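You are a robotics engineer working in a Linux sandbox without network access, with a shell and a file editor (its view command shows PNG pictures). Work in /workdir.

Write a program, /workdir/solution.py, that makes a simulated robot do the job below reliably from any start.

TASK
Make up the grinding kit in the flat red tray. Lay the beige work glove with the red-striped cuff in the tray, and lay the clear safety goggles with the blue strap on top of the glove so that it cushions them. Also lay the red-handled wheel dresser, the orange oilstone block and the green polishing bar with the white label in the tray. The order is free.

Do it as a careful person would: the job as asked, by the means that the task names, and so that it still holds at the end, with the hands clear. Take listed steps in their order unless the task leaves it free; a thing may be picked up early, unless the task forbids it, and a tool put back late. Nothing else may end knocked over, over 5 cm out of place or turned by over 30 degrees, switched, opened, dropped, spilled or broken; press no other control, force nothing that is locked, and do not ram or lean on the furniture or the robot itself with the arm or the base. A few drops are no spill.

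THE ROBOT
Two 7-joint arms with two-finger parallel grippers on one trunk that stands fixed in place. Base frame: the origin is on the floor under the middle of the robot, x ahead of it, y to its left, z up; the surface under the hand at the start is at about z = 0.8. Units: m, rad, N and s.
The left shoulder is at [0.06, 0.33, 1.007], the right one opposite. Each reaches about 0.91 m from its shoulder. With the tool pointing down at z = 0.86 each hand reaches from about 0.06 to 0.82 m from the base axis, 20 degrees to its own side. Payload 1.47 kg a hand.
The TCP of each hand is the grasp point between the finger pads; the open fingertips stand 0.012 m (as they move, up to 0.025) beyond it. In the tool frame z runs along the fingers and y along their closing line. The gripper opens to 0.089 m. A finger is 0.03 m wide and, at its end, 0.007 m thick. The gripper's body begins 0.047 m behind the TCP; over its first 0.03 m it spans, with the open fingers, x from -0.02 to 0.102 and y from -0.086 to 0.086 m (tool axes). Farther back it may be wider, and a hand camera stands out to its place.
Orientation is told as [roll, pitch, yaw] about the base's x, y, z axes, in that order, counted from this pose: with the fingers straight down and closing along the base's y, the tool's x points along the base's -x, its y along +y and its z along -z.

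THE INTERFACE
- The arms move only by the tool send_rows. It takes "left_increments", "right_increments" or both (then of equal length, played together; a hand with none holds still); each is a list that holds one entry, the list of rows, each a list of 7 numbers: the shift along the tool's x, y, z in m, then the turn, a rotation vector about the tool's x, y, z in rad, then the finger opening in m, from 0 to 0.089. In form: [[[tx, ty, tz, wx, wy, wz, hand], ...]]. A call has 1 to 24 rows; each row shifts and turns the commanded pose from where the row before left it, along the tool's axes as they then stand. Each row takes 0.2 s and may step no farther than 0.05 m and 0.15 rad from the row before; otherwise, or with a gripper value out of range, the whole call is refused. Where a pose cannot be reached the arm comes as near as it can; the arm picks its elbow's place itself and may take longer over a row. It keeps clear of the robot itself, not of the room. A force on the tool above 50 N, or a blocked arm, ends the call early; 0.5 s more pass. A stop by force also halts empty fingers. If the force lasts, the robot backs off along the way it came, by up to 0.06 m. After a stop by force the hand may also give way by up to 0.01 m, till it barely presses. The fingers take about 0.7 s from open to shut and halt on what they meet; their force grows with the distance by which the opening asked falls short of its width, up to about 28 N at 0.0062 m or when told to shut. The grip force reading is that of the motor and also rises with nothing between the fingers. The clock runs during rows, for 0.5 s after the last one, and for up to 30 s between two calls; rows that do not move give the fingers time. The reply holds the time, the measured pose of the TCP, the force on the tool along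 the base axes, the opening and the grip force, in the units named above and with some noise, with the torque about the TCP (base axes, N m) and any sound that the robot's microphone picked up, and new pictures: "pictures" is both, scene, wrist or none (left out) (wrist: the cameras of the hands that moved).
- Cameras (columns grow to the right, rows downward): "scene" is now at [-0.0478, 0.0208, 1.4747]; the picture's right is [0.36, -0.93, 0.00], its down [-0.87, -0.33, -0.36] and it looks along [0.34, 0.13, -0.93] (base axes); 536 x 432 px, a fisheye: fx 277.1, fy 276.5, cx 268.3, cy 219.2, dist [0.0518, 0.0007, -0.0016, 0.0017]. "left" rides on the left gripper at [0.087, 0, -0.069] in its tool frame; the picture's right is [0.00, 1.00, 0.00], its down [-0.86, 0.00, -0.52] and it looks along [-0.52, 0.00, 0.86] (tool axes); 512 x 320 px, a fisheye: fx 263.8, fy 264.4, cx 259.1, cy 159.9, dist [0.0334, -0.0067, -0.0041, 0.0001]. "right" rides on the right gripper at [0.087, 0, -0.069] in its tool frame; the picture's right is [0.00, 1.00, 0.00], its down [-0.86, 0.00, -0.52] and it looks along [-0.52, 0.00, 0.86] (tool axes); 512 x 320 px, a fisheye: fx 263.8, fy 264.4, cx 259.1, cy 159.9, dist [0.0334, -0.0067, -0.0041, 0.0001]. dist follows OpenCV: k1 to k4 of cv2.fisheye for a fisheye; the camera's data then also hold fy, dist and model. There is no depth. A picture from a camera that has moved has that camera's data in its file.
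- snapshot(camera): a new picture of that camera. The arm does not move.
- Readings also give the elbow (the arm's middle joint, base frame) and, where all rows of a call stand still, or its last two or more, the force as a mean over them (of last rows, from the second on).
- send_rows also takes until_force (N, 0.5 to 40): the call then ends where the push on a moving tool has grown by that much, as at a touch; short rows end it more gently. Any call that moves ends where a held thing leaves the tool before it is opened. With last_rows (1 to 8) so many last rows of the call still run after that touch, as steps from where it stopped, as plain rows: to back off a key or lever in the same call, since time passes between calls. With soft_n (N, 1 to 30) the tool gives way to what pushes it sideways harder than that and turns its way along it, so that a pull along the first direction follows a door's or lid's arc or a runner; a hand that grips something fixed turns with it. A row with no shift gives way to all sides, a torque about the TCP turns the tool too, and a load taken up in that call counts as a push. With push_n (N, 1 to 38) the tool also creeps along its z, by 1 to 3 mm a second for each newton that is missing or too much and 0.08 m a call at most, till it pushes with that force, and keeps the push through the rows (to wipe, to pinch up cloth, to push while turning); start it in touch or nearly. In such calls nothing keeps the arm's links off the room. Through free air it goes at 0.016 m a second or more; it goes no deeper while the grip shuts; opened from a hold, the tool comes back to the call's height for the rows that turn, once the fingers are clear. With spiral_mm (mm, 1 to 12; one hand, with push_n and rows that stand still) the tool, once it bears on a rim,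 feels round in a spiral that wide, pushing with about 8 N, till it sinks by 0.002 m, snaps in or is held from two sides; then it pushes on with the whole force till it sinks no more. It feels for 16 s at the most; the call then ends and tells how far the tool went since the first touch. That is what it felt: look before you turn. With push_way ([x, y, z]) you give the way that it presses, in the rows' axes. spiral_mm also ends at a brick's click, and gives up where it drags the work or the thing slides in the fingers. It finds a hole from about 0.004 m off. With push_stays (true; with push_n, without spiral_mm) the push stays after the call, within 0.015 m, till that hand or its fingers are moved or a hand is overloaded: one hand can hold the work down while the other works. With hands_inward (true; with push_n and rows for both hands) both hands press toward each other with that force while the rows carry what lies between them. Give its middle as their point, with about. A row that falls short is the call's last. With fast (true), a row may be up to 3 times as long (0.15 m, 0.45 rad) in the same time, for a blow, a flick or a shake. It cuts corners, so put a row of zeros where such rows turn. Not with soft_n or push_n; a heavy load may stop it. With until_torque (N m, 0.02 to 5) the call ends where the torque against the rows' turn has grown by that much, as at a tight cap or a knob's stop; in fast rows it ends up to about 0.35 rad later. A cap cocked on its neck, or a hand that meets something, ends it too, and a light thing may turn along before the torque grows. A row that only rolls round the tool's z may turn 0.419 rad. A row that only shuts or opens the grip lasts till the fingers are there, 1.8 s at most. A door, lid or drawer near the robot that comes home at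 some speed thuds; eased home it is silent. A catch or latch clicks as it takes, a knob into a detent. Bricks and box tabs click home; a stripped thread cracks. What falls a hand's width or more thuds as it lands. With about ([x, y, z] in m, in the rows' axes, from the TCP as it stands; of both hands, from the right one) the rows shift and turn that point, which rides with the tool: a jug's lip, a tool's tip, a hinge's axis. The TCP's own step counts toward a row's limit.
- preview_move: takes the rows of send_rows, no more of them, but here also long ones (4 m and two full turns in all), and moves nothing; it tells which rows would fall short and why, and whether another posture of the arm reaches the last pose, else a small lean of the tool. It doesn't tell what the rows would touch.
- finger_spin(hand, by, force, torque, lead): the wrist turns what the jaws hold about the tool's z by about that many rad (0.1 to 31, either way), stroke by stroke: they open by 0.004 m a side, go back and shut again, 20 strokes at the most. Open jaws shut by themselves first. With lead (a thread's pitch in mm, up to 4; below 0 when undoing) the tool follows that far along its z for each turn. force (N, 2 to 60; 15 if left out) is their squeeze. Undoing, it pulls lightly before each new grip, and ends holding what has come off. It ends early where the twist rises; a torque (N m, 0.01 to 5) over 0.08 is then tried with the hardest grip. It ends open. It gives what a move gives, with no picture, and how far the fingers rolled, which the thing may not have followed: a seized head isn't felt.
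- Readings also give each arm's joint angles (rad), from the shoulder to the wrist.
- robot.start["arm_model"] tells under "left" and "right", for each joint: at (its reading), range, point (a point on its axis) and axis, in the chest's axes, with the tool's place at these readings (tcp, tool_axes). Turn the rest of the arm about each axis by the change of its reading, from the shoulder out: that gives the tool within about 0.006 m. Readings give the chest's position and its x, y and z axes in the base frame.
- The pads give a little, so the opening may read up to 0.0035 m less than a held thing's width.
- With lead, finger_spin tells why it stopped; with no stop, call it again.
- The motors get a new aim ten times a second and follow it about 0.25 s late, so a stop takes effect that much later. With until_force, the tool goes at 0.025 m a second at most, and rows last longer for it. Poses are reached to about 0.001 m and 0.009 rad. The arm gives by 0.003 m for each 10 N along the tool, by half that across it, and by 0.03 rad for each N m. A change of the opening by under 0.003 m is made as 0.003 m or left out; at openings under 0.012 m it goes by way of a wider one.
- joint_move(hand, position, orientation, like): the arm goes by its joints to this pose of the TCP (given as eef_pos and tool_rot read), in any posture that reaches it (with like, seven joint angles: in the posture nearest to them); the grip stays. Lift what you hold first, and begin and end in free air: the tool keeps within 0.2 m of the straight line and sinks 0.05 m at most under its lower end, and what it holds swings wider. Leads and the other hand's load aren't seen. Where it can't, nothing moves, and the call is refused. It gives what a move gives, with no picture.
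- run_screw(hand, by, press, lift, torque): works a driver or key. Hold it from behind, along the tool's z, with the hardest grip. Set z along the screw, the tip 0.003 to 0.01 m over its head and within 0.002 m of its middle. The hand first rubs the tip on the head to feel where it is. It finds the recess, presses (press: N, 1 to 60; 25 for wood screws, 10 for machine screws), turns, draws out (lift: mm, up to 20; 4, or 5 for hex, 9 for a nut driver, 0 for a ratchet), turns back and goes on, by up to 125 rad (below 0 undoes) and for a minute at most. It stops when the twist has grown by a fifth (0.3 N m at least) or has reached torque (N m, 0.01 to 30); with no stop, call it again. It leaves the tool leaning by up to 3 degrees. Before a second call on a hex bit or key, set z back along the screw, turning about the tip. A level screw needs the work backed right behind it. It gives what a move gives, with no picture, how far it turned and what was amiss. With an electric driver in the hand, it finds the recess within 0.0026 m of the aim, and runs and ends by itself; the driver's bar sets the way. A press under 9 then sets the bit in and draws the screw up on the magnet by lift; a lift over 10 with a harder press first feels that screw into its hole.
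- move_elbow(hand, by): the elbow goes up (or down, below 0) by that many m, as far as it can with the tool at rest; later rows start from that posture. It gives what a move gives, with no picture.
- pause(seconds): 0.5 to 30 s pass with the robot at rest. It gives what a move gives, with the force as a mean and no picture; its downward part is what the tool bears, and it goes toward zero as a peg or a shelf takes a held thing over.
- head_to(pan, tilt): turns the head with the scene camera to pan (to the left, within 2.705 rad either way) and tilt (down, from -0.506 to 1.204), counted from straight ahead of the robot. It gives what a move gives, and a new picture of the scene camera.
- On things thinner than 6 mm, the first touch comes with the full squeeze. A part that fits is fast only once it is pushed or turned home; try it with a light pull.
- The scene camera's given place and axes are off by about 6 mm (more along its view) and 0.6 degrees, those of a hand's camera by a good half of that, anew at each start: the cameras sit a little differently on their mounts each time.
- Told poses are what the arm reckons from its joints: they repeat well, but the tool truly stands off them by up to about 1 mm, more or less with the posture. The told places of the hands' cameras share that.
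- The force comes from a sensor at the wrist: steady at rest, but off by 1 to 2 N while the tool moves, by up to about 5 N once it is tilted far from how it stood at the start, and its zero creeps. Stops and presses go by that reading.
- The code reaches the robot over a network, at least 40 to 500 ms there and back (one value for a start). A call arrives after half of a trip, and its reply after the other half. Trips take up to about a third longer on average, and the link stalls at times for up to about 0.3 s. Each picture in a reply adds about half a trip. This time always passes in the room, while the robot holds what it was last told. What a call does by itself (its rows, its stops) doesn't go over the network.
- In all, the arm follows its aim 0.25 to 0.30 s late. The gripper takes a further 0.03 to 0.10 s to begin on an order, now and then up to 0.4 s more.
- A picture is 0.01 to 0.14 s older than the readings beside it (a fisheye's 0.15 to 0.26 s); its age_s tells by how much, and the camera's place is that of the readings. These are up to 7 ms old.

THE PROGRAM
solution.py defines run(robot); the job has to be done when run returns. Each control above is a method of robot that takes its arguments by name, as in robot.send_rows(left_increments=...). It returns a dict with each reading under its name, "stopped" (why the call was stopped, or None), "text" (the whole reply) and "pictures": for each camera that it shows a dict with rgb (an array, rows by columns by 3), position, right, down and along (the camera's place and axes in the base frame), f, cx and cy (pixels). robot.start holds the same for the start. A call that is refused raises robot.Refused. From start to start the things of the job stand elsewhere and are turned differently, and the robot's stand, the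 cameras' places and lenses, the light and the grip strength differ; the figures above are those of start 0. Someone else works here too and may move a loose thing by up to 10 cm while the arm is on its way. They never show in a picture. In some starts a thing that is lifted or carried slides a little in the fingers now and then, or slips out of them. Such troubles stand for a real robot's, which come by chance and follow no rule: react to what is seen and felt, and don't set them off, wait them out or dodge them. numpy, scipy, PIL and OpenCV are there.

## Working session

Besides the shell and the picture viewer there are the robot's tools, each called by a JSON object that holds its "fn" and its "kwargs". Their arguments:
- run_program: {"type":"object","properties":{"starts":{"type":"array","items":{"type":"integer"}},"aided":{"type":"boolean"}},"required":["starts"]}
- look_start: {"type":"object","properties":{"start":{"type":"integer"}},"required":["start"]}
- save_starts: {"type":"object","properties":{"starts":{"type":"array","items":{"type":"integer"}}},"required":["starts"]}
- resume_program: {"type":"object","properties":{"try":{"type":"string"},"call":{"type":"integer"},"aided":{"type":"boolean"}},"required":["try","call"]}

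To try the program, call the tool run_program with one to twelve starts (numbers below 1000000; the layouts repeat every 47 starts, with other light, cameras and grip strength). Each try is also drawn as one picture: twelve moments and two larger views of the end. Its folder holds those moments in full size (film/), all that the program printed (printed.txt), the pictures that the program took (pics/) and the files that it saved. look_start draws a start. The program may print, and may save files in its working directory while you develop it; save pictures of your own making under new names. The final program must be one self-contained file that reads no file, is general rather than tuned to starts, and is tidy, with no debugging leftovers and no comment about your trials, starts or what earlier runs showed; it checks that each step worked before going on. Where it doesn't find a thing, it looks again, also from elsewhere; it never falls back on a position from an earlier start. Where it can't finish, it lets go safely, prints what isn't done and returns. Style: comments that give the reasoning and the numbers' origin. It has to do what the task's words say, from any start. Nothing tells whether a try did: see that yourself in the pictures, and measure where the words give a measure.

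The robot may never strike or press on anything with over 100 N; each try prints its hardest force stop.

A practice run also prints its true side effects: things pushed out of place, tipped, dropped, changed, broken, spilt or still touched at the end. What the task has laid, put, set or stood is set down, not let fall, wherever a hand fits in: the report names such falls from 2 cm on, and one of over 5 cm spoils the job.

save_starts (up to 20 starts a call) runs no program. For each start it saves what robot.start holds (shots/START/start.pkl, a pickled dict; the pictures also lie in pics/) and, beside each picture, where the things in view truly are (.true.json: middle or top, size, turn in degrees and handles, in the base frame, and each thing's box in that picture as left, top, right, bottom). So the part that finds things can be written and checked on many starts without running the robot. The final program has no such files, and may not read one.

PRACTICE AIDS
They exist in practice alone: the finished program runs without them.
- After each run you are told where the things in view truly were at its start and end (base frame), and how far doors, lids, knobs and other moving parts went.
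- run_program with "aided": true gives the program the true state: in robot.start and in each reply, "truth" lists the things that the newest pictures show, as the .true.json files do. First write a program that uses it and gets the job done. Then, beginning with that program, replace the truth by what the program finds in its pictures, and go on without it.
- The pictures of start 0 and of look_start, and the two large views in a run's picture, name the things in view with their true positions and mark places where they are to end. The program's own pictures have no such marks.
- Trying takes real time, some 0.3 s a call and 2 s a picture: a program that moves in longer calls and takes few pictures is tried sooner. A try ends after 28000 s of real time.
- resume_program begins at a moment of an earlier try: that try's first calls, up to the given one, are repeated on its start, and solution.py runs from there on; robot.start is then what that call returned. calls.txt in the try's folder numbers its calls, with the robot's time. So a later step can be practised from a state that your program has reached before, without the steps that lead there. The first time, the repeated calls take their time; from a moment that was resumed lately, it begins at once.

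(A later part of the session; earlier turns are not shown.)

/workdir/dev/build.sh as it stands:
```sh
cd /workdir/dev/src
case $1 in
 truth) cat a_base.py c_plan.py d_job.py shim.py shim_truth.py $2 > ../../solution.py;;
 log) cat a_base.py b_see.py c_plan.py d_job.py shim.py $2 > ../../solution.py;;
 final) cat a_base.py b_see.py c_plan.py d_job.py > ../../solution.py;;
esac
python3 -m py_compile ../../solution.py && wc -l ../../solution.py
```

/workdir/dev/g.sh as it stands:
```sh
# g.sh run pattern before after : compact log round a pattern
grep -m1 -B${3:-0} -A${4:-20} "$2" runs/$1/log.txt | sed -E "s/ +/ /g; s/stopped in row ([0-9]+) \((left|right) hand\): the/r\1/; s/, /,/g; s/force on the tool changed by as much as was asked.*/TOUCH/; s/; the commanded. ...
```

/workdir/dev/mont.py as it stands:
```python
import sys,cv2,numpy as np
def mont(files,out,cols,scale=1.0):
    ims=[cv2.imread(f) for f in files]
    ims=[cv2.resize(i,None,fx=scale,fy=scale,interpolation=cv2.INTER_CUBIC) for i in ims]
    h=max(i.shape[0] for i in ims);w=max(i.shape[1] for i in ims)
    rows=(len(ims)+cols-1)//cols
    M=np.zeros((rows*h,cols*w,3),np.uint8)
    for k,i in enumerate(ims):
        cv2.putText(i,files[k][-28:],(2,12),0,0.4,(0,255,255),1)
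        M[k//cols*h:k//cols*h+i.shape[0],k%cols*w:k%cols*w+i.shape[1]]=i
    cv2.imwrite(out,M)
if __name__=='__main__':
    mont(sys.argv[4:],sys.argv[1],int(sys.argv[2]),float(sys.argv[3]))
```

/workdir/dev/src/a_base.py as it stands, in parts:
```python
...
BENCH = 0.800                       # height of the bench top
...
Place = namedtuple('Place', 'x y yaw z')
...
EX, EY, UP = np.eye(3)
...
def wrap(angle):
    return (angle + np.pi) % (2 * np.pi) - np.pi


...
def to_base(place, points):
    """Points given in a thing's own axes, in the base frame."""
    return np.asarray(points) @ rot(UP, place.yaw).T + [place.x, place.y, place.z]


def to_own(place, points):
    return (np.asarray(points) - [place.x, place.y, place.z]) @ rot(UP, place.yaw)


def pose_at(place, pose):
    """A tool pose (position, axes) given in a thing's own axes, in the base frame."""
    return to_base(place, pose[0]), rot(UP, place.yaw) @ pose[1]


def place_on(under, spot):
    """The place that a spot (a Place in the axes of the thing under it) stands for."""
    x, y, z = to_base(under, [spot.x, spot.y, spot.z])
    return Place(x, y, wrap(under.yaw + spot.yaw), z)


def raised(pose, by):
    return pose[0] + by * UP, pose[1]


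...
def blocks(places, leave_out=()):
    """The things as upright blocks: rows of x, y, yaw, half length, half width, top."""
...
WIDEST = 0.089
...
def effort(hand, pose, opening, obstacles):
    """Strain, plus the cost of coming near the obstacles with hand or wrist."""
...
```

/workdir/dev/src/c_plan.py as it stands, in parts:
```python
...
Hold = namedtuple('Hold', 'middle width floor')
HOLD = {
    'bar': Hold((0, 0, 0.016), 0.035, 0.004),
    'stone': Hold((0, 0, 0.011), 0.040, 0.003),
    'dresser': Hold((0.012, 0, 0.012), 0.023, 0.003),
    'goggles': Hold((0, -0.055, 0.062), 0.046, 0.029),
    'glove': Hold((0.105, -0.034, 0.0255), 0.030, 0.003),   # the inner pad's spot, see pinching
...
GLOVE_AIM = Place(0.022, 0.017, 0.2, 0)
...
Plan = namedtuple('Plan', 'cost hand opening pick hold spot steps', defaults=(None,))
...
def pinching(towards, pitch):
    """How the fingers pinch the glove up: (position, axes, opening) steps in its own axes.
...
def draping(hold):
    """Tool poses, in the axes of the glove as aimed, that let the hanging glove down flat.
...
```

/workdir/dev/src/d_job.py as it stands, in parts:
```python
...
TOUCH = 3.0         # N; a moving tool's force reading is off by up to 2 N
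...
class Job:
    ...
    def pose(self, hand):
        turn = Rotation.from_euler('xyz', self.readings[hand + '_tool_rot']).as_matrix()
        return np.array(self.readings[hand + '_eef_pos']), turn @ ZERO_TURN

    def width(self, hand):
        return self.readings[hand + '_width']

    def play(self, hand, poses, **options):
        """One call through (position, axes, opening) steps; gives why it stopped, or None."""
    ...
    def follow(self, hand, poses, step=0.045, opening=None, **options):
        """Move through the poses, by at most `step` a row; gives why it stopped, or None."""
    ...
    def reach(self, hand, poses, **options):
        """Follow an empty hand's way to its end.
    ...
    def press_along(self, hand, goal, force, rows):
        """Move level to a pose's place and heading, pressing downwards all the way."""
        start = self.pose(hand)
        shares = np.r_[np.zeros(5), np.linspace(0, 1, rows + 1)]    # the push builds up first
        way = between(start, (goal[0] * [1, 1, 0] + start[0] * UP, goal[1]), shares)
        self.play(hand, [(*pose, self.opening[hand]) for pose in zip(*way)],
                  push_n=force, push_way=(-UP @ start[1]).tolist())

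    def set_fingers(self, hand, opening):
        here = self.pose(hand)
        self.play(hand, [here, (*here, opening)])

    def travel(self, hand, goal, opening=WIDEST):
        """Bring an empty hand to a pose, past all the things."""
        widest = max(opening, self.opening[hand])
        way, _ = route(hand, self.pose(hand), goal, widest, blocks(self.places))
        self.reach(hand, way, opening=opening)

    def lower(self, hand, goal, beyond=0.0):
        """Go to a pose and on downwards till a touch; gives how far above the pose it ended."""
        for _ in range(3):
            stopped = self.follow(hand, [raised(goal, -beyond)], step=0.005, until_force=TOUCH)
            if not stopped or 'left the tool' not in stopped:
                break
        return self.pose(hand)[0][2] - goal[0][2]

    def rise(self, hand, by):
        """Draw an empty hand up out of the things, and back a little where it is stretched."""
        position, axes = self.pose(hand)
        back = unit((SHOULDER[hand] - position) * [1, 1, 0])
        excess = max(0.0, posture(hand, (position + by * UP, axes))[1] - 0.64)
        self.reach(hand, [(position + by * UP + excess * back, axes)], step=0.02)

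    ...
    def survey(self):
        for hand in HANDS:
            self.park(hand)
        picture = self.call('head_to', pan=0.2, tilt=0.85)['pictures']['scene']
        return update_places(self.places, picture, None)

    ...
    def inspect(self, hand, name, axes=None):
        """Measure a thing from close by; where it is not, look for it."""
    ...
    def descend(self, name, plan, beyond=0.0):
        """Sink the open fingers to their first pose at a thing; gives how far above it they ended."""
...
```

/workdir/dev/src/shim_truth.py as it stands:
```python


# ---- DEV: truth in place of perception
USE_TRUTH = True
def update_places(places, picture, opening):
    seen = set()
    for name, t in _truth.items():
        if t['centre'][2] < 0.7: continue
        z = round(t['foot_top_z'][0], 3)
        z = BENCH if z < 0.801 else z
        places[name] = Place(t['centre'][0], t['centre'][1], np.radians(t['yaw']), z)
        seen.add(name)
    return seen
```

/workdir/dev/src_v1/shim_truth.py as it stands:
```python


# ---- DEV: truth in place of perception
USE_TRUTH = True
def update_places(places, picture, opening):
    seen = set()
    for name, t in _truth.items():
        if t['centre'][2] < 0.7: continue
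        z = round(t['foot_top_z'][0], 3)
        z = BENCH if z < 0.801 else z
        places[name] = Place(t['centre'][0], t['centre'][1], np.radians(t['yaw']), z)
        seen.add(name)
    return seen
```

```bash
cd /workdir && Q=1 bash dev/g.sh 024_start19 "PLAN glove" 0 16; ls runs/024_start4/film; python3 dev/mont.py dev/v/a.png 2 1.2 $(ls runs/024_start4/film/*.png | tail -2) $(ls runs/024_start19/film/*.png | tail -2)
```

```text
 PLAN glove right cost 4.5 open 0.089 pick [-0.15 0.26 0. ] hold [-0.15 0.44 0. ] at [ 0.108 -0. 0.037] spot [-0.025 0. 3.142] target 0.527 -0.075 91 (0.7s)
 8 19.7 l park<view<inspect n0 p [0.1697,0.6201,1.1201] r [0.0,0.0,-1.93] F [0.0,0.0,0.2] w 0.0889 q [-1.2,-0.5,-0.0,2.1,-0.0,1.6,0.0] 
 9 25.1 r reach<travel<view n24 p [0.2396,-0.1745,1.0753] r [0.19,-0.02,-2.44] F [-0.3,0.3,-0.6] w 0.0889 q [-0.3,-1.2,0.6,2.4,0.4,1.7,-0.6] 
 10 30.5 r reach<travel<view n24 p [0.3123,0.2905,1.0305] r [0.39,-0.04,-0.46] F [-1.3,-0.6,0.5] w 0.0889 q [-1.1,-0.7,2.0,1.5,0.7,1.0,-1.9] 
 11 31.5 r reach<travel<view n2 p [0.315,0.3093,1.0277] r [0.4,-0.04,-0.37] F [-1.5,-0.5,0.0] w 0.0889 q [-1.2,-0.7,2.1,1.4,0.7,1.0,-2.0] 
 13 32.6 PICTURE right look<view<inspect 
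 PLAN glove right cost 4.5 open 0.089 pick [-0.15 0.26 0. ] hold [-0.15 0.44 0. ] at [ 0.108 -0. 0.037] spot [-0.025 0. 3.142] target 0.527 -0.075 91 (0.4s)
 14 36.5 r reach<travel<approach n8 p [0.3073,0.3636,0.8695] r [0.26,-0.15,-0.37] F [-1.3,-0.8,-0.3] w 0.0889 q [-1.7,-0.9,2.9,1.1,0.0,0.9,-1.5] 
 16 37.6 PICTURE right look<approach<_run 
 17 39.4 r lower<descend<pinch_glove n10 u3.0 p [0.3078,0.3634,0.8557] r [0.26,-0.15,-0.37] F [-1.1,-0.7,0.2] w 0.0889 q [-1.8,-0.9,3.0,1.1,-0.1,0.9,-1.5] 
 GLOVE [0.421,0.365,0.813] 161.0 0 [0.8,0.826]
 TEXT right hand out of reach,approached as far as the arm can: row 4 (row 4: the arm would meet the other arm; short by 0.005 m and 0.0 rad)
> setback the fingers met something above the glove
00_0s.png
01_8s.png
02_9s.png
03_15s.png
04_22s.png
05_28s.png
06_28s.png
07_34s.png
08_40s.png
09_45s.png
10_52s.png
11_52s.png
```

View /workdir/dev/v/a.png

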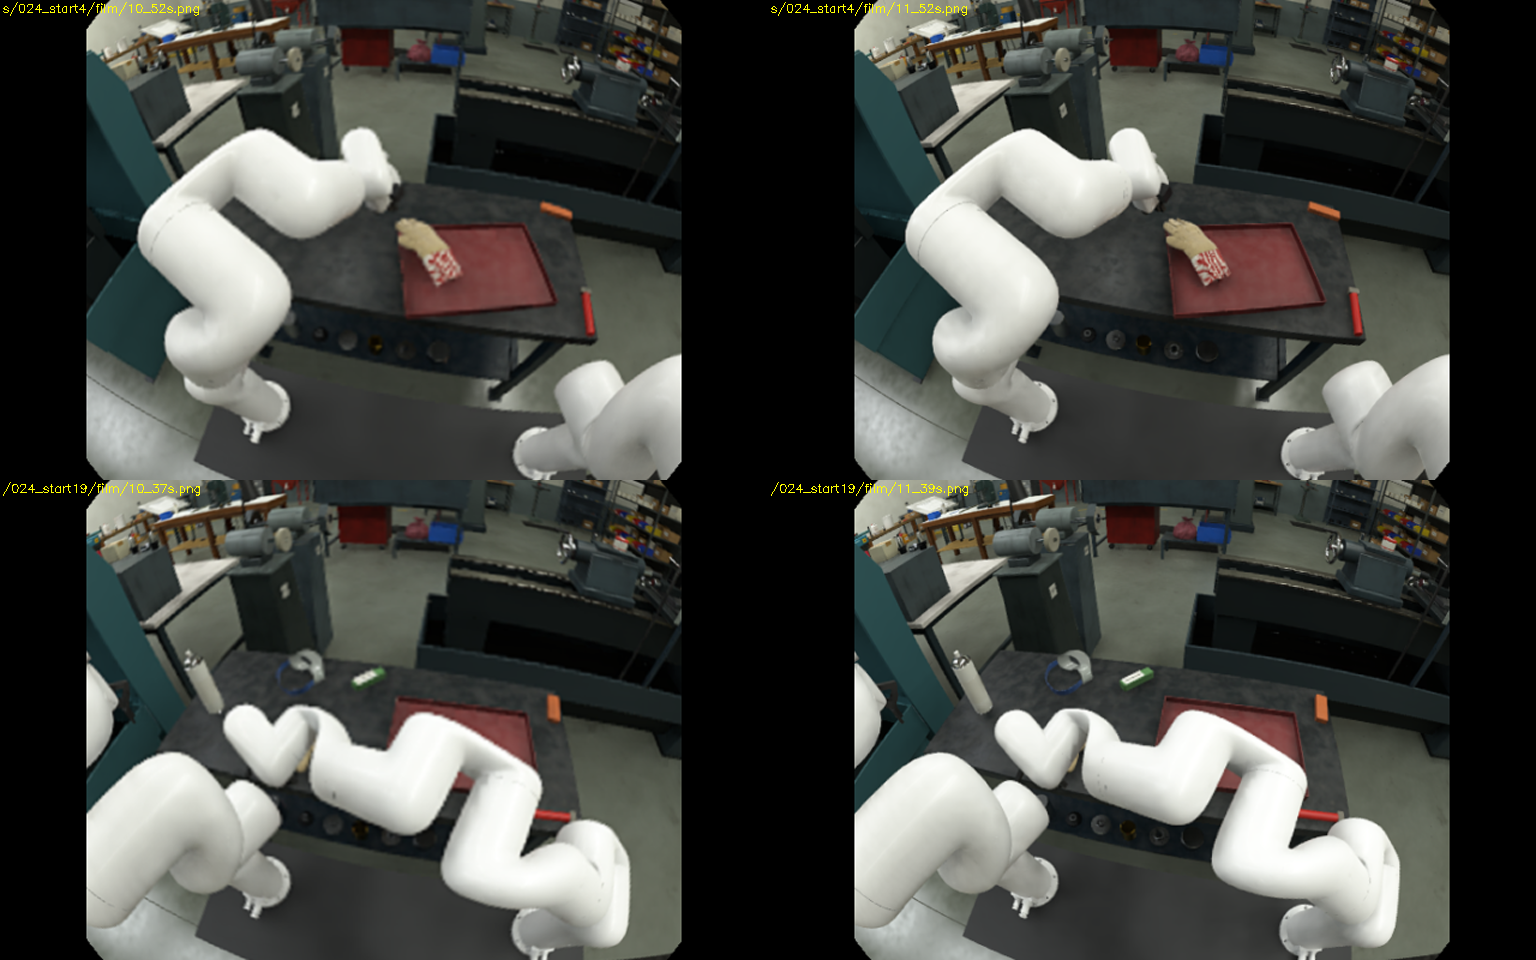

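```bash
cd /workdir && cat > dev/x12.py <<'EOF'

def gt(job):
    t=[t for t in job.readings['truth'] if t['name']=='work gloves'][0]
    return Place(*t['centre'][:2],np.radians(t['yaw']),BENCH),t
def _run(robot):
    job=Job(robot); job.survey(); h='left'
    rng=np.random.default_rng(int(abs(np.sum(robot.start['pictures']['scene']['rgb'].astype(int))))+SEED)
    job.inspect(h,'glove'); g0=job.places['glove']
    for trial in range(NT):
        g,t=gt(job); job.places['glove']=g
        if t['foot_top_z'][1]>0.832 or t['tilt']>10: print('> NOT FLAT',t); break
        u=rng.choice(US); dv=rng.choice(DVS); dz=rng.choice(DZS); push=rng.choice(PUSH)
        HOLD['glove']=Hold((u,-0.034+dv,0.0255),0.03,0.0255-dz)
        opts=[]
        for tw,pi in LEANS:
            steps=pinching(tw,pi); pick=steps[0][0]+0.026*EY,steps[0][1]
            ob=blocks(job.places,['glove'])
            if max(effort(h,pose_at(g,p),WIDEST,ob) for p in (pick,steps[-1],raised(steps[-1],0.11)))<4: opts.append((tw,pi,steps,pick))
        if not opts: print('> no option'); break
        tw,pi,steps,pick=opts[rng.integers(len(opts))]
        plan=Plan(0,h,WIDEST,pick,steps[-1][:2],None,steps)
        job.travel(h,raised(pose_at(g,pick),0.04))
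        try: short=job.descend('glove',plan,beyond=0.008)
        except Setback as s: print('> top',u,dv); job.rise(h,0.05); continue
        job.reach(h,[raised(pose_at(g,p),short+0.003) for p in (pick,steps[0])],step=0.004)
        p1,_=gt(job); o1=to_own(g,to_base(p1,[u,0.06,0]))
        job.play(h,[steps[0]]*4+steps,push_n=float(push)); w1=job.width(h); t1=gt(job)[1]
        job.set_fingers(h,0); w2=job.width(h); f2=job.readings[h+'_force'][2]
        start=job.pose(h)
        job.follow(h,[raised(start,0.115)],step=0.012); p3,t3=gt(job); w3=job.width(h)
        ok=t3['foot_top_z'][0]>0.81
        line='> %s u %.0f dv %.0f dz %.1f push %d tw %d pi %.2f | short %.1f pushed %.0f w %.0f t %d w %.0f F %.0f w %.0f low %.0f yaw %.0f'%('OK ' if ok else 'BAD',u*1e3,dv*1e3,dz*1e3,push,tw,pi,short*1e3,(0.06-o1[1])*1e3,w1*1e3,t1['tilt'],w2*1e3,f2,w3*1e3,(t3['foot_top_z'][0]-0.8)*1e3,np.degrees(wrap(p3.yaw-g.yaw)))
        if ok:
            above,landed,down=(pose_at(place_on(g0,GLOVE_AIM),p) for p in draping(plan.hold))
            job.follow(h,[above],step=0.02); job.follow(h,[landed],step=0.01,until_force=TOUCH)
            F=rng.choice(DRAPE); job.press_along(h,down,float(F),19); d1=job.pose(h)[0][2]-down[0][2]; f=job.readings[h+'_force'][2]
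            d2=job.lower(h,down); zc=gt(job)[1]['centre'][2]
            job.set_fingers(h,0.07); job.rise(h,0.07); p4,t4=gt(job)
            line+=' | drape %d dz %.0f F %.0f dz %.0f zc %.0f -> %s %.0f top %.0f'%(F,d1*1e3,f,d2*1e3,(zc-0.8)*1e3,np.round(to_own(g0,[p4.x,p4.y,0])[:2]*1000),np.degrees(wrap(p4.yaw-g0.yaw)),(t4['foot_top_z'][1]-0.8)*1e3)
        else: job.set_fingers(h,0.07)
        print(line)
_run0=_run
SEED=0; NT=5
US=[0.09,0.097,0.105,0.113,0.12]; DVS=[-0.005,0,0.005]; DZS=[0.0225,0.018]; PUSH=[8,12]; DRAPE=[7,10]
LEANS=[(0,0),(0,0.2),(0,0.4),(np.pi,0),(np.pi,0.15)]
EOF
bash dev/build.sh truth ../x12.py
```

```text
1145 ../../solution.py
```

{"fn": "run_program", "kwargs": {"starts": [10,9,15,12,7,17,2,18,57,56,62,59], "aided": true}}

```text
start 10: the program ran to its end; ended at 143 s after 54 calls; force stops 0; side effects: none; picture: runs/025_start10/film.png
truly, at the start (base frame, m): work gloves middle [0.539, 0.402, 0.813], turned 94.0 degrees; tray top [0.612, -0.069, 0.802], turned 176.0 degrees; safety goggles middle [0.818, 0.453, 0.837], turned -119.0 degrees; wheel dresser middle [0.604, -0.298, 0.812], turned 170.0 degrees; oilstone middle [0.81, -0.323, 0.81], turned 170.0 degrees; polishing bar middle [0.715, 0.236, 0.815], turned -110.0 degrees; red tray middle [0.612, -0.069, 0.812], turned 176.0 degrees
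truly, at the end (base frame, m): work gloves middle [0.535, 0.406, 0.813], turned 93.0 degrees; tray top [0.612, -0.069, 0.802], turned 176.0 degrees; safety goggles middle [0.89, 0.513, 0.822], turned -91.0 degrees; wheel dresser middle [0.604, -0.298, 0.812], turned 170.0 degrees; oilstone middle [0.81, -0.323, 0.81], turned 170.0 degrees; polishing bar middle [0.721, 0.235, 0.815], turned -115.0 degrees; spindle oil aerosol can middle [0.685, 0.77, 0.92], turned 60.0 degrees
> BAD u 90 dv -5 dz 22.5 push 12 tw 3 pi 0.15 | short -0.4 pushed 18 w 54 t 0 w 40 F 19 w 34 low 0 yaw 12
> BAD u 90 dv 5 dz 18.0 push 8 tw 0 pi 0.00 | short -0.5 pushed 23 w 51 t 0 w 38 F 8 w 37 low -1 yaw 2
> BAD u 90 dv 5 dz 22.5 push 8 tw 0 pi 0.20 | short -0.5 pushed 24 w 54 t 0 w 44 F 10 w 38 low -2 yaw 3
> OK  u 105 dv 5 dz 22.5 push 8 tw 0 pi 0.00 | short -0.8 pushed 9 w 54 t 45 w 39 F 12 w 32 low 39 yaw 0 | drape 7 dz 31 F -2 dz 18 zc 43 -> [6. 7.] 1 top 26
> OK  u 105 dv 0 dz 22.5 push 12 tw 0 pi 0.20 | short -0.6 pushed 7 w 51 t 47 w 35 F 7 w 30 low 36 yaw 0 | drape 7 dz 33 F -1 dz 27 zc 44 -> [4. 4.] -1 top 26

start 9: the program ran to its end; ended at 92 s after 39 calls; force stops 0; side effects: none; picture: runs/025_start9/film.png
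truly, at the start (base frame, m): work gloves middle [0.531, 0.381, 0.813], turned 3.0 degrees; tray top [0.766, -0.077, 0.802], turned 9.0 degrees; safety goggles middle [0.777, 0.593, 0.837], turned -179.0 degrees; wheel dresser middle [0.461, -0.331, 0.812], turned 157.0 degrees; oilstone middle [0.766, -0.355, 0.81], turned -47.0 degrees; polishing bar middle [0.744, 0.265, 0.815], turned -98.0 degrees; red tray middle [0.766, -0.077, 0.812], turned 9.0 degrees
truly, at the end (base frame, m): work gloves middle [0.576, 0.301, 0.826], turned -13.0 degrees; tray top [0.766, -0.077, 0.802], turned 9.0 degrees; safety goggles middle [0.777, 0.593, 0.837], turned -179.0 degrees; wheel dresser middle [0.461, -0.331, 0.812], turned 157.0 degrees; oilstone middle [0.766, -0.355, 0.81], turned -47.0 degrees; polishing bar middle [0.746, 0.265, 0.815], turned -96.0 degrees; spindle oil aerosol can middle [0.814, 0.77, 0.92], turned 60.0 degrees
> BAD u 90 dv -5 dz 22.5 push 8 tw 0 pi 0.40 | short -0.6 pushed 24 w 53 t 0 w 44 F 14 w 34 low -2 yaw 5
> BAD u 105 dv -5 dz 18.0 push 12 tw 0 pi 0.20 | short -0.6 pushed 18 w 62 t 7 w 61 F 15 w 0 low 0 yaw -7
> BAD u 90 dv 0 dz 18.0 push 12 tw 0 pi 0.00 | short -0.5 pushed 15 w 56 t 0 w 47 F 14 w 35 low -2 yaw 2
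> OK  u 105 dv 0 dz 22.5 push 8 tw 0 pi 0.00 | short -0.0 pushed 20 w 54 t 41 w 30 F 6 w 29 low 46 yaw -10 | drape 7 dz -11 F 4 dz -4 zc 26 -> [ 41. -82.] -16 top 64
> NOT FLAT {'name': 'work gloves', 'centre': [0.576, 0.301, 0.826], 'size': [0.27, 0.161, 0.026], 'yaw': -13.0, 'tilt': 6, 'foot_top_z': [0.789, 0.864]}

start 15: the program ran to its end; ended at 115 s after 45 calls; force stops 0; side effects: work gloves on the floor; work gloves was dropped, not set down; picture: runs/025_start15/film.png
truly, at the start (base frame, m): work gloves middle [0.55, 0.436, 0.813], turned -73.0 degrees; tray top [0.547, -0.123, 0.802], turned 5.0 degrees; safety goggles middle [0.791, 0.447, 0.837], turned 18.0 degrees; wheel dresser middle [0.488, -0.411, 0.812], turned -20.0 degrees; oilstone middle [0.833, -0.387, 0.81], turned 28.0 degrees; polishing bar middle [0.801, 0.165, 0.815], turned 80.0 degrees; red tray middle [0.547, -0.123, 0.812], turned 5.0 degrees
truly, at the end (base frame, m): work gloves middle [0.165, 0.32, 0.083], turned 147.0 degrees; tray top [0.547, -0.123, 0.802], turned 5.0 degrees; safety goggles middle [0.791, 0.447, 0.837], turned 18.0 degrees; wheel dresser middle [0.488, -0.411, 0.812], turned -20.0 degrees; oilstone middle [0.833, -0.387, 0.81], turned 28.0 degrees; polishing bar middle [0.801, 0.165, 0.815], turned 80.0 degrees; red tray middle [0.547, -0.123, 0.812], turned 5.0 degrees
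> BAD u 90 dv 5 dz 18.0 push 8 tw 0 pi 0.40 | short -0.7 pushed 19 w 53 t 0 w 40 F 7 w 37 low -2 yaw -4
> BAD u 120 dv 5 dz 18.0 push 8 tw 3 pi 0.15 | short -0.5 pushed 4 w 53 t 0 w 4 F 15 w 0 low 0 yaw 14
> BAD u 120 dv 5 dz 18.0 push 8 tw 0 pi 0.40 | short -0.7 pushed 4 w 54 t 0 w 36 F 18 w 0 low 0 yaw -8
> BAD u 120 dv 5 dz 18.0 push 8 tw 0 pi 0.40 | short -0.4 pushed 8 w 55 t 0 w 24 F 28 w 0 low -66 yaw -9
> BAD u 105 dv 0 dz 22.5 push 12 tw 0 pi 0.40 | short -0.8 pushed 15 w 56 t 0 w 52 F 16 w 29 low -113 yaw 5

start 12: the program ran to its end; ended at 47 s after 20 calls; force stops 0; side effects: work gloves was dropped, not set down; picture: runs/025_start12/film.png
truly, at the start (base frame, m): work gloves middle [0.525, 0.254, 0.813], turned -172.0 degrees; tray top [0.621, -0.088, 0.802], turned 171.0 degrees; safety goggles middle [0.629, 0.574, 0.837], turned 174.0 degrees; wheel dresser middle [0.472, -0.368, 0.812], turned -7.0 degrees; oilstone middle [0.664, -0.41, 0.81], turned -43.0 degrees; polishing bar middle [0.817, 0.239, 0.815], turned -131.0 degrees; red tray middle [0.621, -0.088, 0.812], turned 171.0 degrees
truly, at the end (base frame, m): work gloves middle [0.486, 0.284, 0.827], turned 164.0 degrees; tray top [0.621, -0.088, 0.802], turned 171.0 degrees; safety goggles middle [0.629, 0.574, 0.837], turned 174.0 degrees; wheel dresser middle [0.472, -0.368, 0.812], turned -7.0 degrees; oilstone middle [0.664, -0.41, 0.81], turned -43.0 degrees; polishing bar middle [0.817, 0.239, 0.815], turned -131.0 degrees
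> BAD u 105 dv 5 dz 18.0 push 8 tw 3 pi 0.15 | short -0.1 pushed 3 w 51 t 0 w 22 F 36 w 0 low 0 yaw 8
> BAD u 120 dv 5 dz 22.5 push 12 tw 3 pi 0.00 | short -0.6 pushed 3 w 54 t 40 w 27 F 37 w 26 low 7 yaw -37
> NOT FLAT {'name': 'work gloves', 'centre': [0.486, 0.284, 0.827], 'size': [0.27, 0.161, 0.026], 'yaw': 164.0, 'tilt': 8, 'foot_top_z': [0.79, 0.864]}

start 7: the program ran to its end; ended at 130 s after 51 calls; force stops 0; side effects: tray was pushed out of place; picture: runs/025_start7/film.png
truly, at the start (base frame, m): work gloves middle [0.513, 0.222, 0.813], turned -16.0 degrees; tray top [0.622, -0.083, 0.802], turned -176.0 degrees; safety goggles middle [0.711, 0.463, 0.837], turned -42.0 degrees; wheel dresser middle [0.644, -0.412, 0.812], turned 27.0 degrees; oilstone middle [0.805, -0.403, 0.81], turned -117.0 degrees; polishing bar middle [0.878, 0.152, 0.815], turned -132.0 degrees; red tray middle [0.622, -0.083, 0.812], turned -176.0 degrees
truly, at the end (base frame, m): work gloves middle [0.566, 0.105, 0.813], turned 15.0 degrees; tray top [0.627, -0.141, 0.802], turned -175.0 degrees; safety goggles middle [0.711, 0.463, 0.837], turned -42.0 degrees; wheel dresser middle [0.644, -0.412, 0.812], turned 27.0 degrees; oilstone middle [0.805, -0.403, 0.81], turned -117.0 degrees; polishing bar middle [0.878, 0.152, 0.815], turned -132.0 degrees; red tray middle [0.627, -0.141, 0.812], turned -175.0 degrees
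> OK  u 120 dv -5 dz 18.0 push 12 tw 0 pi 0.00 | short -0.5 pushed 1 w 54 t 42 w 26 F 22 w 26 low 16 yaw -38 | drape 7 dz 37 F 6 dz 35 zc 54 -> [10. 54.] -6 top 26
> OK  u 113 dv 5 dz 18.0 push 12 tw 0 pi 0.00 | short -0.1 pushed 0 w 53 t 44 w 32 F 21 w 29 low 44 yaw 1 | drape 7 dz 25 F -1 dz 9 zc 39 -> [ 4. 21.] -2 top 26
> BAD u 97 dv 5 dz 22.5 push 12 tw 0 pi 0.20 | short -0.3 pushed 7 w 56 t 0 w 44 F 18 w 36 low -2 yaw 4
> BAD u 120 dv -5 dz 18.0 push 12 tw 0 pi 0.40 | short -0.6 pushed 5 w 56 t 0 w 44 F 17 w 18 low -2 yaw 5
> BAD u 90 dv -5 dz 22.5 push 12 tw 0 pi 0.20 | short -0.7 pushed 21 w 56 t 0 w 48 F 14 w 36 low -2 yaw 4

start 17: the program ran to its end; ended at 97 s after 42 calls; force stops 0; side effects: none; picture: runs/025_start17/film.png
truly, at the start (base frame, m): work gloves middle [0.491, 0.302, 0.813], turned 36.0 degrees; tray top [0.56, -0.081, 0.802], turned 17.0 degrees; safety goggles middle [0.776, 0.507, 0.837], turned -33.0 degrees; wheel dresser middle [0.598, -0.414, 0.812], turned 174.0 degrees; oilstone middle [0.78, -0.387, 0.81], turned 118.0 degrees; polishing bar middle [0.844, 0.273, 0.815], turned -38.0 degrees; red tray middle [0.56, -0.081, 0.812], turned 17.0 degrees
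truly, at the end (base frame, m): work gloves middle [0.598, 0.255, 0.813], turned 61.0 degrees; tray top [0.56, -0.081, 0.802], turned 17.0 degrees; safety goggles middle [0.776, 0.507, 0.837], turned -33.0 degrees; wheel dresser middle [0.598, -0.414, 0.812], turned 174.0 degrees; oilstone middle [0.78, -0.387, 0.81], turned 118.0 degrees; polishing bar middle [0.844, 0.273, 0.815], turned -38.0 degrees; spindle oil aerosol can middle [0.744, 0.72, 0.92], turned 60.0 degrees; red tray middle [0.56, -0.081, 0.812], turned 17.0 degrees
> top 0.097 -0.005
> BAD u 97 dv 5 dz 18.0 push 8 tw 0 pi 0.00 | short 0.4 pushed 18 w 54 t 0 w 43 F 11 w 35 low -2 yaw 2
> OK  u 105 dv -5 dz 22.5 push 12 tw 0 pi 0.20 | short 0.6 pushed 23 w 59 t 30 w 39 F 16 w 32 low 30 yaw 0 | drape 10 dz 23 F -1 dz 10 zc 37 -> [  2. -16.] 5 top 26
> BAD u 105 dv -5 dz 18.0 push 8 tw 0 pi 0.00 | short 0.4 pushed 24 w 50 t 0 w 31 F 11 w 31 low -1 yaw 1
> BAD u 90 dv -5 dz 18.0 push 12 tw 0 pi 0.20 | short 0.4 pushed 27 w 57 t 0 w 50 F 17 w 38 low -2 yaw 2

start 2: the program ran to its end; ended at 42 s after 18 calls; force stops 0; side effects: none; picture: runs/025_start2/film.png
truly, at the start (base frame, m): work gloves middle [0.503, 0.3, 0.813], turned 50.0 degrees; tray top [0.623, -0.16, 0.802], turned -90.0 degrees; safety goggles middle [0.797, 0.354, 0.837], turned -8.0 degrees; wheel dresser middle [0.425, -0.455, 0.812], turned 175.0 degrees; oilstone middle [0.842, -0.445, 0.81], turned 103.0 degrees; polishing bar middle [0.725, 0.148, 0.815], turned 84.0 degrees; red tray middle [0.623, -0.16, 0.812], turned -90.0 degrees
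truly, at the end (base frame, m): work gloves middle [0.49, 0.329, 0.827], turned 44.0 degrees; tray top [0.623, -0.16, 0.802], turned -90.0 degrees; safety goggles middle [0.797, 0.354, 0.837], turned -8.0 degrees; wheel dresser middle [0.425, -0.455, 0.812], turned 175.0 degrees; oilstone middle [0.842, -0.445, 0.81], turned 103.0 degrees; polishing bar middle [0.725, 0.148, 0.815], turned 84.0 degrees; spindle oil aerosol can middle [0.721, 0.67, 0.92], turned 60.0 degrees
> OK  u 120 dv 0 dz 18.0 push 8 tw 0 pi 0.00 | short -0.3 pushed 2 w 54 t 42 w 27 F 17 w 26 low 18 yaw -38 | drape 10 dz 33 F 10 dz 33 zc 54 -> [14. 29.] -6 top 64
> NOT FLAT {'name': 'work gloves', 'centre': [0.49, 0.329, 0.827], 'size': [0.27, 0.161, 0.026], 'yaw': 44.0, 'tilt': 12, 'foot_top_z': [0.791, 0.864]}

start 18: the program ran to its end; ended at 108 s after 47 calls; force stops 0; side effects: work gloves on the floor; work gloves was dropped, not set down; picture: runs/025_start18/film.png
truly, at the start (base frame, m): work gloves middle [0.467, 0.35, 0.813], turned -100.0 degrees; tray top [0.652, -0.008, 0.802], turned -170.0 degrees; safety goggles middle [0.598, 0.642, 0.837], turned -106.0 degrees; wheel dresser middle [0.436, -0.377, 0.812], turned 159.0 degrees; oilstone middle [0.669, -0.343, 0.81], turned 135.0 degrees; polishing bar middle [0.682, 0.454, 0.815], turned -138.0 degrees; red tray middle [0.652, -0.008, 0.812], turned -170.0 degrees; spindle oil aerosol can middle [0.65, 0.801, 0.92], turned 60.0 degrees
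truly, at the end (base frame, m): work gloves middle [0.017, 0.372, 0.117], turned 90.0 degrees; tray top [0.652, -0.008, 0.802], turned -170.0 degrees; safety goggles middle [0.598, 0.642, 0.837], turned -106.0 degrees; wheel dresser middle [0.436, -0.377, 0.812], turned 159.0 degrees; oilstone middle [0.669, -0.343, 0.81], turned 135.0 degrees; polishing bar middle [0.682, 0.454, 0.815], turned -138.0 degrees; red tray middle [0.652, -0.008, 0.812], turned -170.0 degrees
> OK  u 113 dv -5 dz 22.5 push 12 tw 3 pi 0.15 | short -0.8 pushed 3 w 53 t 40 w 28 F 30 w 26 low 20 yaw -20 | drape 7 dz 43 F 3 dz 39 zc 53 -> [10. 60.] -8 top 26
> BAD u 113 dv -5 dz 18.0 push 12 tw 3 pi 0.15 | short -0.4 pushed 5 w 54 t 9 w 28 F 29 w 5 low -11 yaw 10
> BAD u 105 dv -5 dz 18.0 push 12 tw 0 pi 0.40 | short -0.6 pushed 9 w 58 t 0 w 50 F 15 w 24 low -8 yaw 4
> BAD u 120 dv 0 dz 22.5 push 12 tw 0 pi 0.20 | short -0.6 pushed -1 w 54 t 41 w 27 F 39 w 26 low 8 yaw -36
> BAD u 90 dv 5 dz 22.5 push 12 tw 0 pi 0.20 | short 0.7 pushed 19 w 54 t 4 w 42 F 16 w 39 low -2 yaw 2

start 57: the program ran to its end; ended at 159 s after 60 calls; force stops 0; side effects: work gloves was dropped, not set down; picture: runs/025_start57/film.png
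truly, at the start (base frame, m): work gloves middle [0.539, 0.402, 0.813], turned 94.0 degrees; tray top [0.612, -0.069, 0.802], turned 176.0 degrees; safety goggles middle [0.818, 0.453, 0.837], turned -119.0 degrees; wheel dresser middle [0.604, -0.298, 0.812], turned 170.0 degrees; oilstone middle [0.81, -0.323, 0.81], turned 170.0 degrees; polishing bar middle [0.715, 0.236, 0.815], turned -110.0 degrees; red tray middle [0.612, -0.069, 0.812], turned 176.0 degrees
truly, at the end (base frame, m): work gloves middle [0.499, 0.446, 0.813], turned 72.0 degrees; tray top [0.612, -0.069, 0.802], turned 176.0 degrees; safety goggles middle [0.818, 0.453, 0.837], turned -119.0 degrees; wheel dresser middle [0.604, -0.298, 0.812], turned 170.0 degrees; oilstone middle [0.81, -0.323, 0.81], turned 170.0 degrees; polishing bar middle [0.715, 0.236, 0.815], turned -110.0 degrees; spindle oil aerosol can middle [0.685, 0.77, 0.92], turned 60.0 degrees
> OK  u 105 dv -5 dz 22.5 push 8 tw 3 pi 0.00 | short -0.5 pushed 8 w 47 t 46 w 33 F 15 w 29 low 44 yaw 0 | drape 7 dz 32 F -1 dz 13 zc 41 -> [3. 6.] -2 top 26
> BAD u 120 dv 0 dz 22.5 push 8 tw 0 pi 0.20 | short -0.3 pushed 0 w 54 t 41 w 27 F 17 w 26 low 4 yaw -33
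> OK  u 120 dv 5 dz 22.5 push 12 tw 0 pi 0.00 | short -0.1 pushed -0 w 52 t 41 w 29 F 22 w 27 low 29 yaw -6 | drape 10 dz 30 F -1 dz 14 zc 40 -> [10. 26.] -4 top 26
> OK  u 97 dv 5 dz 22.5 push 12 tw 3 pi 0.00 | short -0.3 pushed 4 w 52 t 46 w 37 F 8 w 33 low 42 yaw 0 | drape 10 dz 35 F -0 dz 8 zc 36 -> [ 5. -3.] 4 top 26
> BAD u 120 dv -5 dz 22.5 push 8 tw 3 pi 0.15 | short -0.7 pushed 5 w 53 t 35 w 27 F 17 w 26 low 9 yaw -34

start 56: the program ran to its end; ended at 102 s after 46 calls; force stops 0; side effects: none; picture: runs/025_start56/film.png
truly, at the start (base frame, m): work gloves middle [0.531, 0.381, 0.813], turned 3.0 degrees; tray top [0.766, -0.077, 0.802], turned 9.0 degrees; safety goggles middle [0.777, 0.593, 0.837], turned -179.0 degrees; wheel dresser middle [0.461, -0.331, 0.812], turned 157.0 degrees; oilstone middle [0.766, -0.355, 0.81], turned -47.0 degrees; polishing bar middle [0.744, 0.265, 0.815], turned -98.0 degrees; red tray middle [0.766, -0.077, 0.812], turned 9.0 degrees
truly, at the end (base frame, m): work gloves middle [0.673, 0.199, 0.813], turned 45.0 degrees; tray top [0.766, -0.077, 0.802], turned 9.0 degrees; safety goggles middle [0.777, 0.593, 0.837], turned -179.0 degrees; wheel dresser middle [0.461, -0.331, 0.812], turned 157.0 degrees; oilstone middle [0.766, -0.355, 0.81], turned -47.0 degrees; polishing bar middle [0.811, 0.239, 0.815], turned -97.0 degrees; red tray middle [0.766, -0.077, 0.812], turned 9.0 degrees
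> OK  u 97 dv 5 dz 22.5 push 8 tw 0 pi 0.20 | short -1.2 pushed 5 w 54 t 45 w 40 F 15 w 34 low 33 yaw 0 | drape 10 dz 27 F -0 dz 14 zc 37 -> [ 5. -7.] 6 top 26
> BAD u 97 dv -5 dz 18.0 push 12 tw 0 pi 0.40 | short -1.2 pushed 18 w 56 t 0 w 47 F 17 w 29 low -2 yaw 5
> BAD u 97 dv 0 dz 18.0 push 8 tw 0 pi 0.20 | short -1.1 pushed 22 w 54 t 0 w 43 F 12 w 33 low -2 yaw 0
> BAD u 90 dv 5 dz 22.5 push 12 tw 0 pi 0.40 | short -1.1 pushed 24 w 55 t 0 w 46 F 17 w 36 low -2 yaw 5
> BAD u 97 dv 5 dz 22.5 push 12 tw 0 pi 0.20 | short -1.1 pushed 19 w 66 t 11 w 63 F 15 w 33 low -3 yaw 4

start 62: the program ran to its end; ended at 85 s after 38 calls; force stops 0; side effects: none; picture: runs/025_start62/film.png
truly, at the start (base frame, m): work gloves middle [0.55, 0.436, 0.813], turned -73.0 degrees; tray top [0.547, -0.123, 0.802], turned 5.0 degrees; safety goggles middle [0.791, 0.447, 0.837], turned 18.0 degrees; wheel dresser middle [0.488, -0.411, 0.812], turned -20.0 degrees; oilstone middle [0.833, -0.387, 0.81], turned 28.0 degrees; polishing bar middle [0.801, 0.165, 0.815], turned 80.0 degrees; red tray middle [0.547, -0.123, 0.812], turned 5.0 degrees
truly, at the end (base frame, m): work gloves middle [0.555, 0.385, 0.813], turned -142.0 degrees; tray top [0.547, -0.123, 0.802], turned 5.0 degrees; safety goggles middle [0.791, 0.447, 0.837], turned 18.0 degrees; wheel dresser middle [0.488, -0.411, 0.812], turned -20.0 degrees; oilstone middle [0.833, -0.387, 0.81], turned 28.0 degrees; polishing bar middle [0.801, 0.165, 0.815], turned 80.0 degrees; spindle oil aerosol can middle [0.581, 0.72, 0.92], turned 60.0 degrees; red tray middle [0.547, -0.123, 0.812], turned 5.0 degrees
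> BAD u 120 dv -5 dz 18.0 push 8 tw 0 pi 0.20 | short -0.3 pushed 12 w 54 t 31 w 48 F 6 w 26 low 0 yaw -31
> BAD u 97 dv 0 dz 18.0 push 12 tw 0 pi 0.20 | short -0.3 pushed 8 w 68 t 9 w 68 F 12 w 31 low -2 yaw 7
> BAD u 113 dv 5 dz 22.5 push 12 tw 0 pi 0.40 | short -0.0 pushed 0 w 60 t 20 w 55 F 22 w 32 low -2 yaw -4
> BAD u 113 dv -5 dz 18.0 push 12 tw 0 pi 0.00 | short -0.0 pushed 4 w 54 t 31 w 47 F 9 w 26 low 0 yaw -46
> top 0.09 -0.005

start 59: the program ran to its end; ended at 145 s after 57 calls; force stops 0; side effects: none; picture: runs/025_start59/film.png
truly, at the start (base frame, m): work gloves middle [0.525, 0.254, 0.813], turned -172.0 degrees; tray top [0.621, -0.088, 0.802], turned 171.0 degrees; safety goggles middle [0.629, 0.574, 0.837], turned 174.0 degrees; wheel dresser middle [0.472, -0.368, 0.812], turned -7.0 degrees; oilstone middle [0.664, -0.41, 0.81], turned -43.0 degrees; polishing bar middle [0.817, 0.239, 0.815], turned -131.0 degrees; red tray middle [0.621, -0.088, 0.812], turned 171.0 degrees
truly, at the end (base frame, m): work gloves middle [0.498, 0.292, 0.813], turned -165.0 degrees; tray top [0.621, -0.088, 0.802], turned 171.0 degrees; safety goggles middle [0.629, 0.574, 0.837], turned 174.0 degrees; wheel dresser middle [0.472, -0.368, 0.812], turned -7.0 degrees; oilstone middle [0.664, -0.41, 0.81], turned -43.0 degrees; polishing bar middle [0.817, 0.239, 0.815], turned -131.0 degrees; red tray middle [0.621, -0.088, 0.812], turned 171.0 degrees
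> BAD u 120 dv 5 dz 18.0 push 8 tw 0 pi 0.40 | short -0.4 pushed 0 w 53 t 0 w 15 F 12 w 0 low 0 yaw -6
> BAD u 113 dv 0 dz 18.0 push 12 tw 0 pi 0.20 | short -0.7 pushed -0 w 56 t 33 w 49 F 18 w 30 low -3 yaw -11
> OK  u 120 dv -5 dz 22.5 push 8 tw 3 pi 0.15 | short -0.5 pushed 1 w 53 t 40 w 27 F 29 w 26 low 44 yaw 0 | drape 10 dz 41 F 8 dz 41 zc 54 -> [ 9. 17.] -9 top 26
> OK  u 105 dv 5 dz 22.5 push 8 tw 0 pi 0.00 | short -0.5 pushed -0 w 53 t 40 w 34 F 14 w 30 low 50 yaw 1 | drape 7 dz 70 F 0 dz 52 zc 48 -> [13. 12.] -3 top 26
> BAD u 90 dv -5 dz 18.0 push 12 tw 3 pi 0.15 | short -0.4 pushed 16 w 57 t 0 w 46 F 20 w 34 low 0 yaw 0
```

```bash
cd /workdir && for n in 013 014 015 016 017 018 019 020 021; do echo "== $n"; grep -h "^TRIALS\|^TR" runs/${n}_*/solution.py | tail -1 | cut -c1-250; done; sed -n 8,68p dev/x8.py | cut -c1-220; for n in 019 020; do grep -h "^>side\|^>closed\|^>lift\|^>shut" runs/${n}_*/printed.txt | cut -c1-150; done
```

```text
== 013
TRAY_ROOM = np.array([0.204, 0.144])    # half the tray's inner length and width
== 014
TRAY_ROOM = np.array([0.204, 0.144])    # half the tray's inner length and width
== 015
TRAY_ROOM = np.array([0.204, 0.144])    # half the tray's inner length and width
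== 016
TRAY_ROOM = np.array([0.204, 0.144])    # half the tray's inner length and width
== 017
TRAY_ROOM = np.array([0.204, 0.144])    # half the tray's inner length and width
== 018
TRAY_ROOM = np.array([0.204, 0.144])    # half the tray's inner length and width
== 019
TRIALS=[(1,0.095,0.064,0.38,1.2,8),(1,0.095,0.064,0.38,1.35,8),(-1,0.07,0.066,0.1,1.2,8),(1,0.095,0.064,0.0,1.2,8),(-1,0.07,0.066,0.1,1.35,8),(1,0.095,0.064,0.38,1.2,6)]
== 020
TRIALS=[('roll',1,0.095,0.064,0.38,1.2,8),('hump',1,0.105,0.060,0.38,1.2,6),('roll',1,0.095,0.064,0.0,1.2,8)]
== 021
TRIALS=[(0.105,0.053,0.0,0.050,8),(0.105,0.053,0.018,0.050,8),(0.105,0.053,0.032,0.050,8)]
    out=side*EY; normal=np.cos(slant)*out+np.sin(slant)*EX
    def pose(tip,heel):
        # heel: back corner of the inner fingertip as it lies flat
        d=tip-heel; flat=unit(d*[1,1,0]); a=np.arctan2(d[2],d@flat)
        if a>0: inner=heel+0.007*unit(d)
        else: inner=heel+0.007*flat
        w=np.linalg.norm(tip-inner); y=(tip-inner)/w
        x=unit(np.cross(UP,y)); x*=np.sign(x[0]*np.cos(towards))
        z=np.cross(x,y); z*=-np.sign(z[2])
        return (tip+inner)/2-overhang(w)*z,np.stack([x,np.cross(z,x),z],1),w
    tip0=uA*EX+edge*out+h*UP
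    heel=tip0-(np.sqrt(WIDEST**2-(0.0255-h)**2)+0.007)*normal+(0.0255-h)*UP
    first=pose(tip0,heel)
    r=np.hypot(edge-FOLD_LINE,0.013-h); e0=np.arctan2(h-0.013,edge-FOLD_LINE)
    es=np.linspace(e0,end,200)
    table=[pose(uA*EX+(FOLD_LINE+r*np.cos(e))*out+(0.013+r*np.sin(e))*UP-(pre+rate*(e-e0))*normal,heel) for e in es]
    ws=np.array([p[2] for p in table])
    grid=np.arange(ws[0],ws[-1]-0.0015,-0.00305)
    idx=[int(np.argmin(abs(ws-w))) for w in grid]
    rows=[table[0]]
    for i,j,w in zip(idx,idx[1:],grid[1:]):
        n=int((es[j]-es[i])/0.2)+1
        for k in range(1,n+1):
            p=table[i+(j-i)*k//n]; rows.append((p[0],p[1],w))
    return first,rows,normal
def _run(robot):
    job=Job(robot); job.survey(); h='left'
    job.inspect(h,'glove')
    g,_=gt(job); ax=rot(UP,g.yaw)@EX
    Rr=rot(np.cross(-UP,ax),0.85)@np.stack([-ax,np.cross(-UP,-ax),-UP],1)
    job.call('joint_move',hand='right',position=(np.array([g.x,g.y,0.89])-0.21*ax).tolist(),orientation=Rotation.from_matrix(Rr@ZERO_TURN).as_euler('xyz').tolist(),like=[1,0.5,0,1.6,0,1,2.5])
    job.call('snapshot',camera='right')
    for mode,side,uA,edge,slant,end,push in TRIALS:
        g,_=gt(job); job.places['glove']=g
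        towards=0
        first,rows,normal=fold3(side,towards,uA,edge,slant,end)
        def rep(tag,pic=False):
            p,t=gt(job); o=to_own(g,to_base(p,[uA,0,0])); pos,R=job.pose(h); w=job.width(h)
            tips=[to_own(g,pos+R@[0,s*w/2,overhang(w)])[1:]*[side,1]*1000 for s in (-1,1)]
            print('>%s in %.0f z %.0f %.0f tilt %d F %s T %.2f w %.0f'%(tag,-side*o[1]*1000,*((np.array(t['foot_top_z'])-0.8)*1000),t['tilt'],np.round(job.readings[h+'_force']).astype(int).tolist(),np.array(job.readings[
            if pic: job.call('snapshot',camera='right')
        s=pose_at(g,(first[0]+0.010*normal,first[1])); n=rot(UP,g.yaw)@normal
        job.travel(h,raised(s,0.04))
        dz=job.lower(h,s,beyond=0.008)
        s2=s[0]-0.015*n,s[1]
        job.reach(h,[raised(s,dz+0.003),raised(s2,dz+0.003),raised(s2,dz+0.003)],step=0.004); rep('side '+mode)
        job.play(h,[first]*5+[rows[0]]*2,push_n=push); rep('sq',mode=='roll')
        if mode=='roll':
            for a,b in ((0,5),(4,8),(7,99)):
                st=job.play(h,rows[a:b],push_n=push); rep('roll '+(st or '')[:20],True)
        else:
            for w in (0.077,0.065,0.053):
                st=job.play(h,[(*first[:2],x) for x in np.linspace(w+0.012,w,5)],push_n=push); rep('close '+(st or '')[:20],True)
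            job.set_fingers(h,0); rep('shut',True)
        job.reach(h,[raised(job.pose(h),0.02)],step=0.005); rep('off',True)
        pick=strip_grip(side,towards,0); at=pose_at(g,(pick[0]-0.012*side*EY,pick[1]))
        job.reach(h,[raised(job.pose(h),0.02),raised(at,0.07)],opening=WIDEST); rep('up')
        if gt(job)[1]['foot_top_z'][1]>0.83:
            job.places['glove']=place_on(g,Place(0,-side*0.012,0,0)); job.smooth(h,pick,[side]); rep('flat')
_run0=_run
TRIALS=[('roll',1,0.095,0.064,0.38,1.2,8),('hump',1,0.105,0.060,0.38,1.2,6),('roll',1,0.095,0.064,0.0,1.2,8)]
>side roll in 0 z 0 26 tilt 0 F [0, 0, 0] T -0.06 w 89 [[59, 5], [-21, 27]] 
>side hump in -0 z 0 26 tilt 0 F [0, 0, 0] T -0.06 w 89 [[55, 6], [-24, 28]] 
>shut in 28 z -3 49 tilt 0 F [-8, 2, 17] T -0.01 w 37 [[26, 15], [-7, 25]] 33
>side roll in 3 z 0 26 tilt 0 F [-1, 0, 0] T 0.01 w 89 [[59, 6], [-27, 28]] 
```

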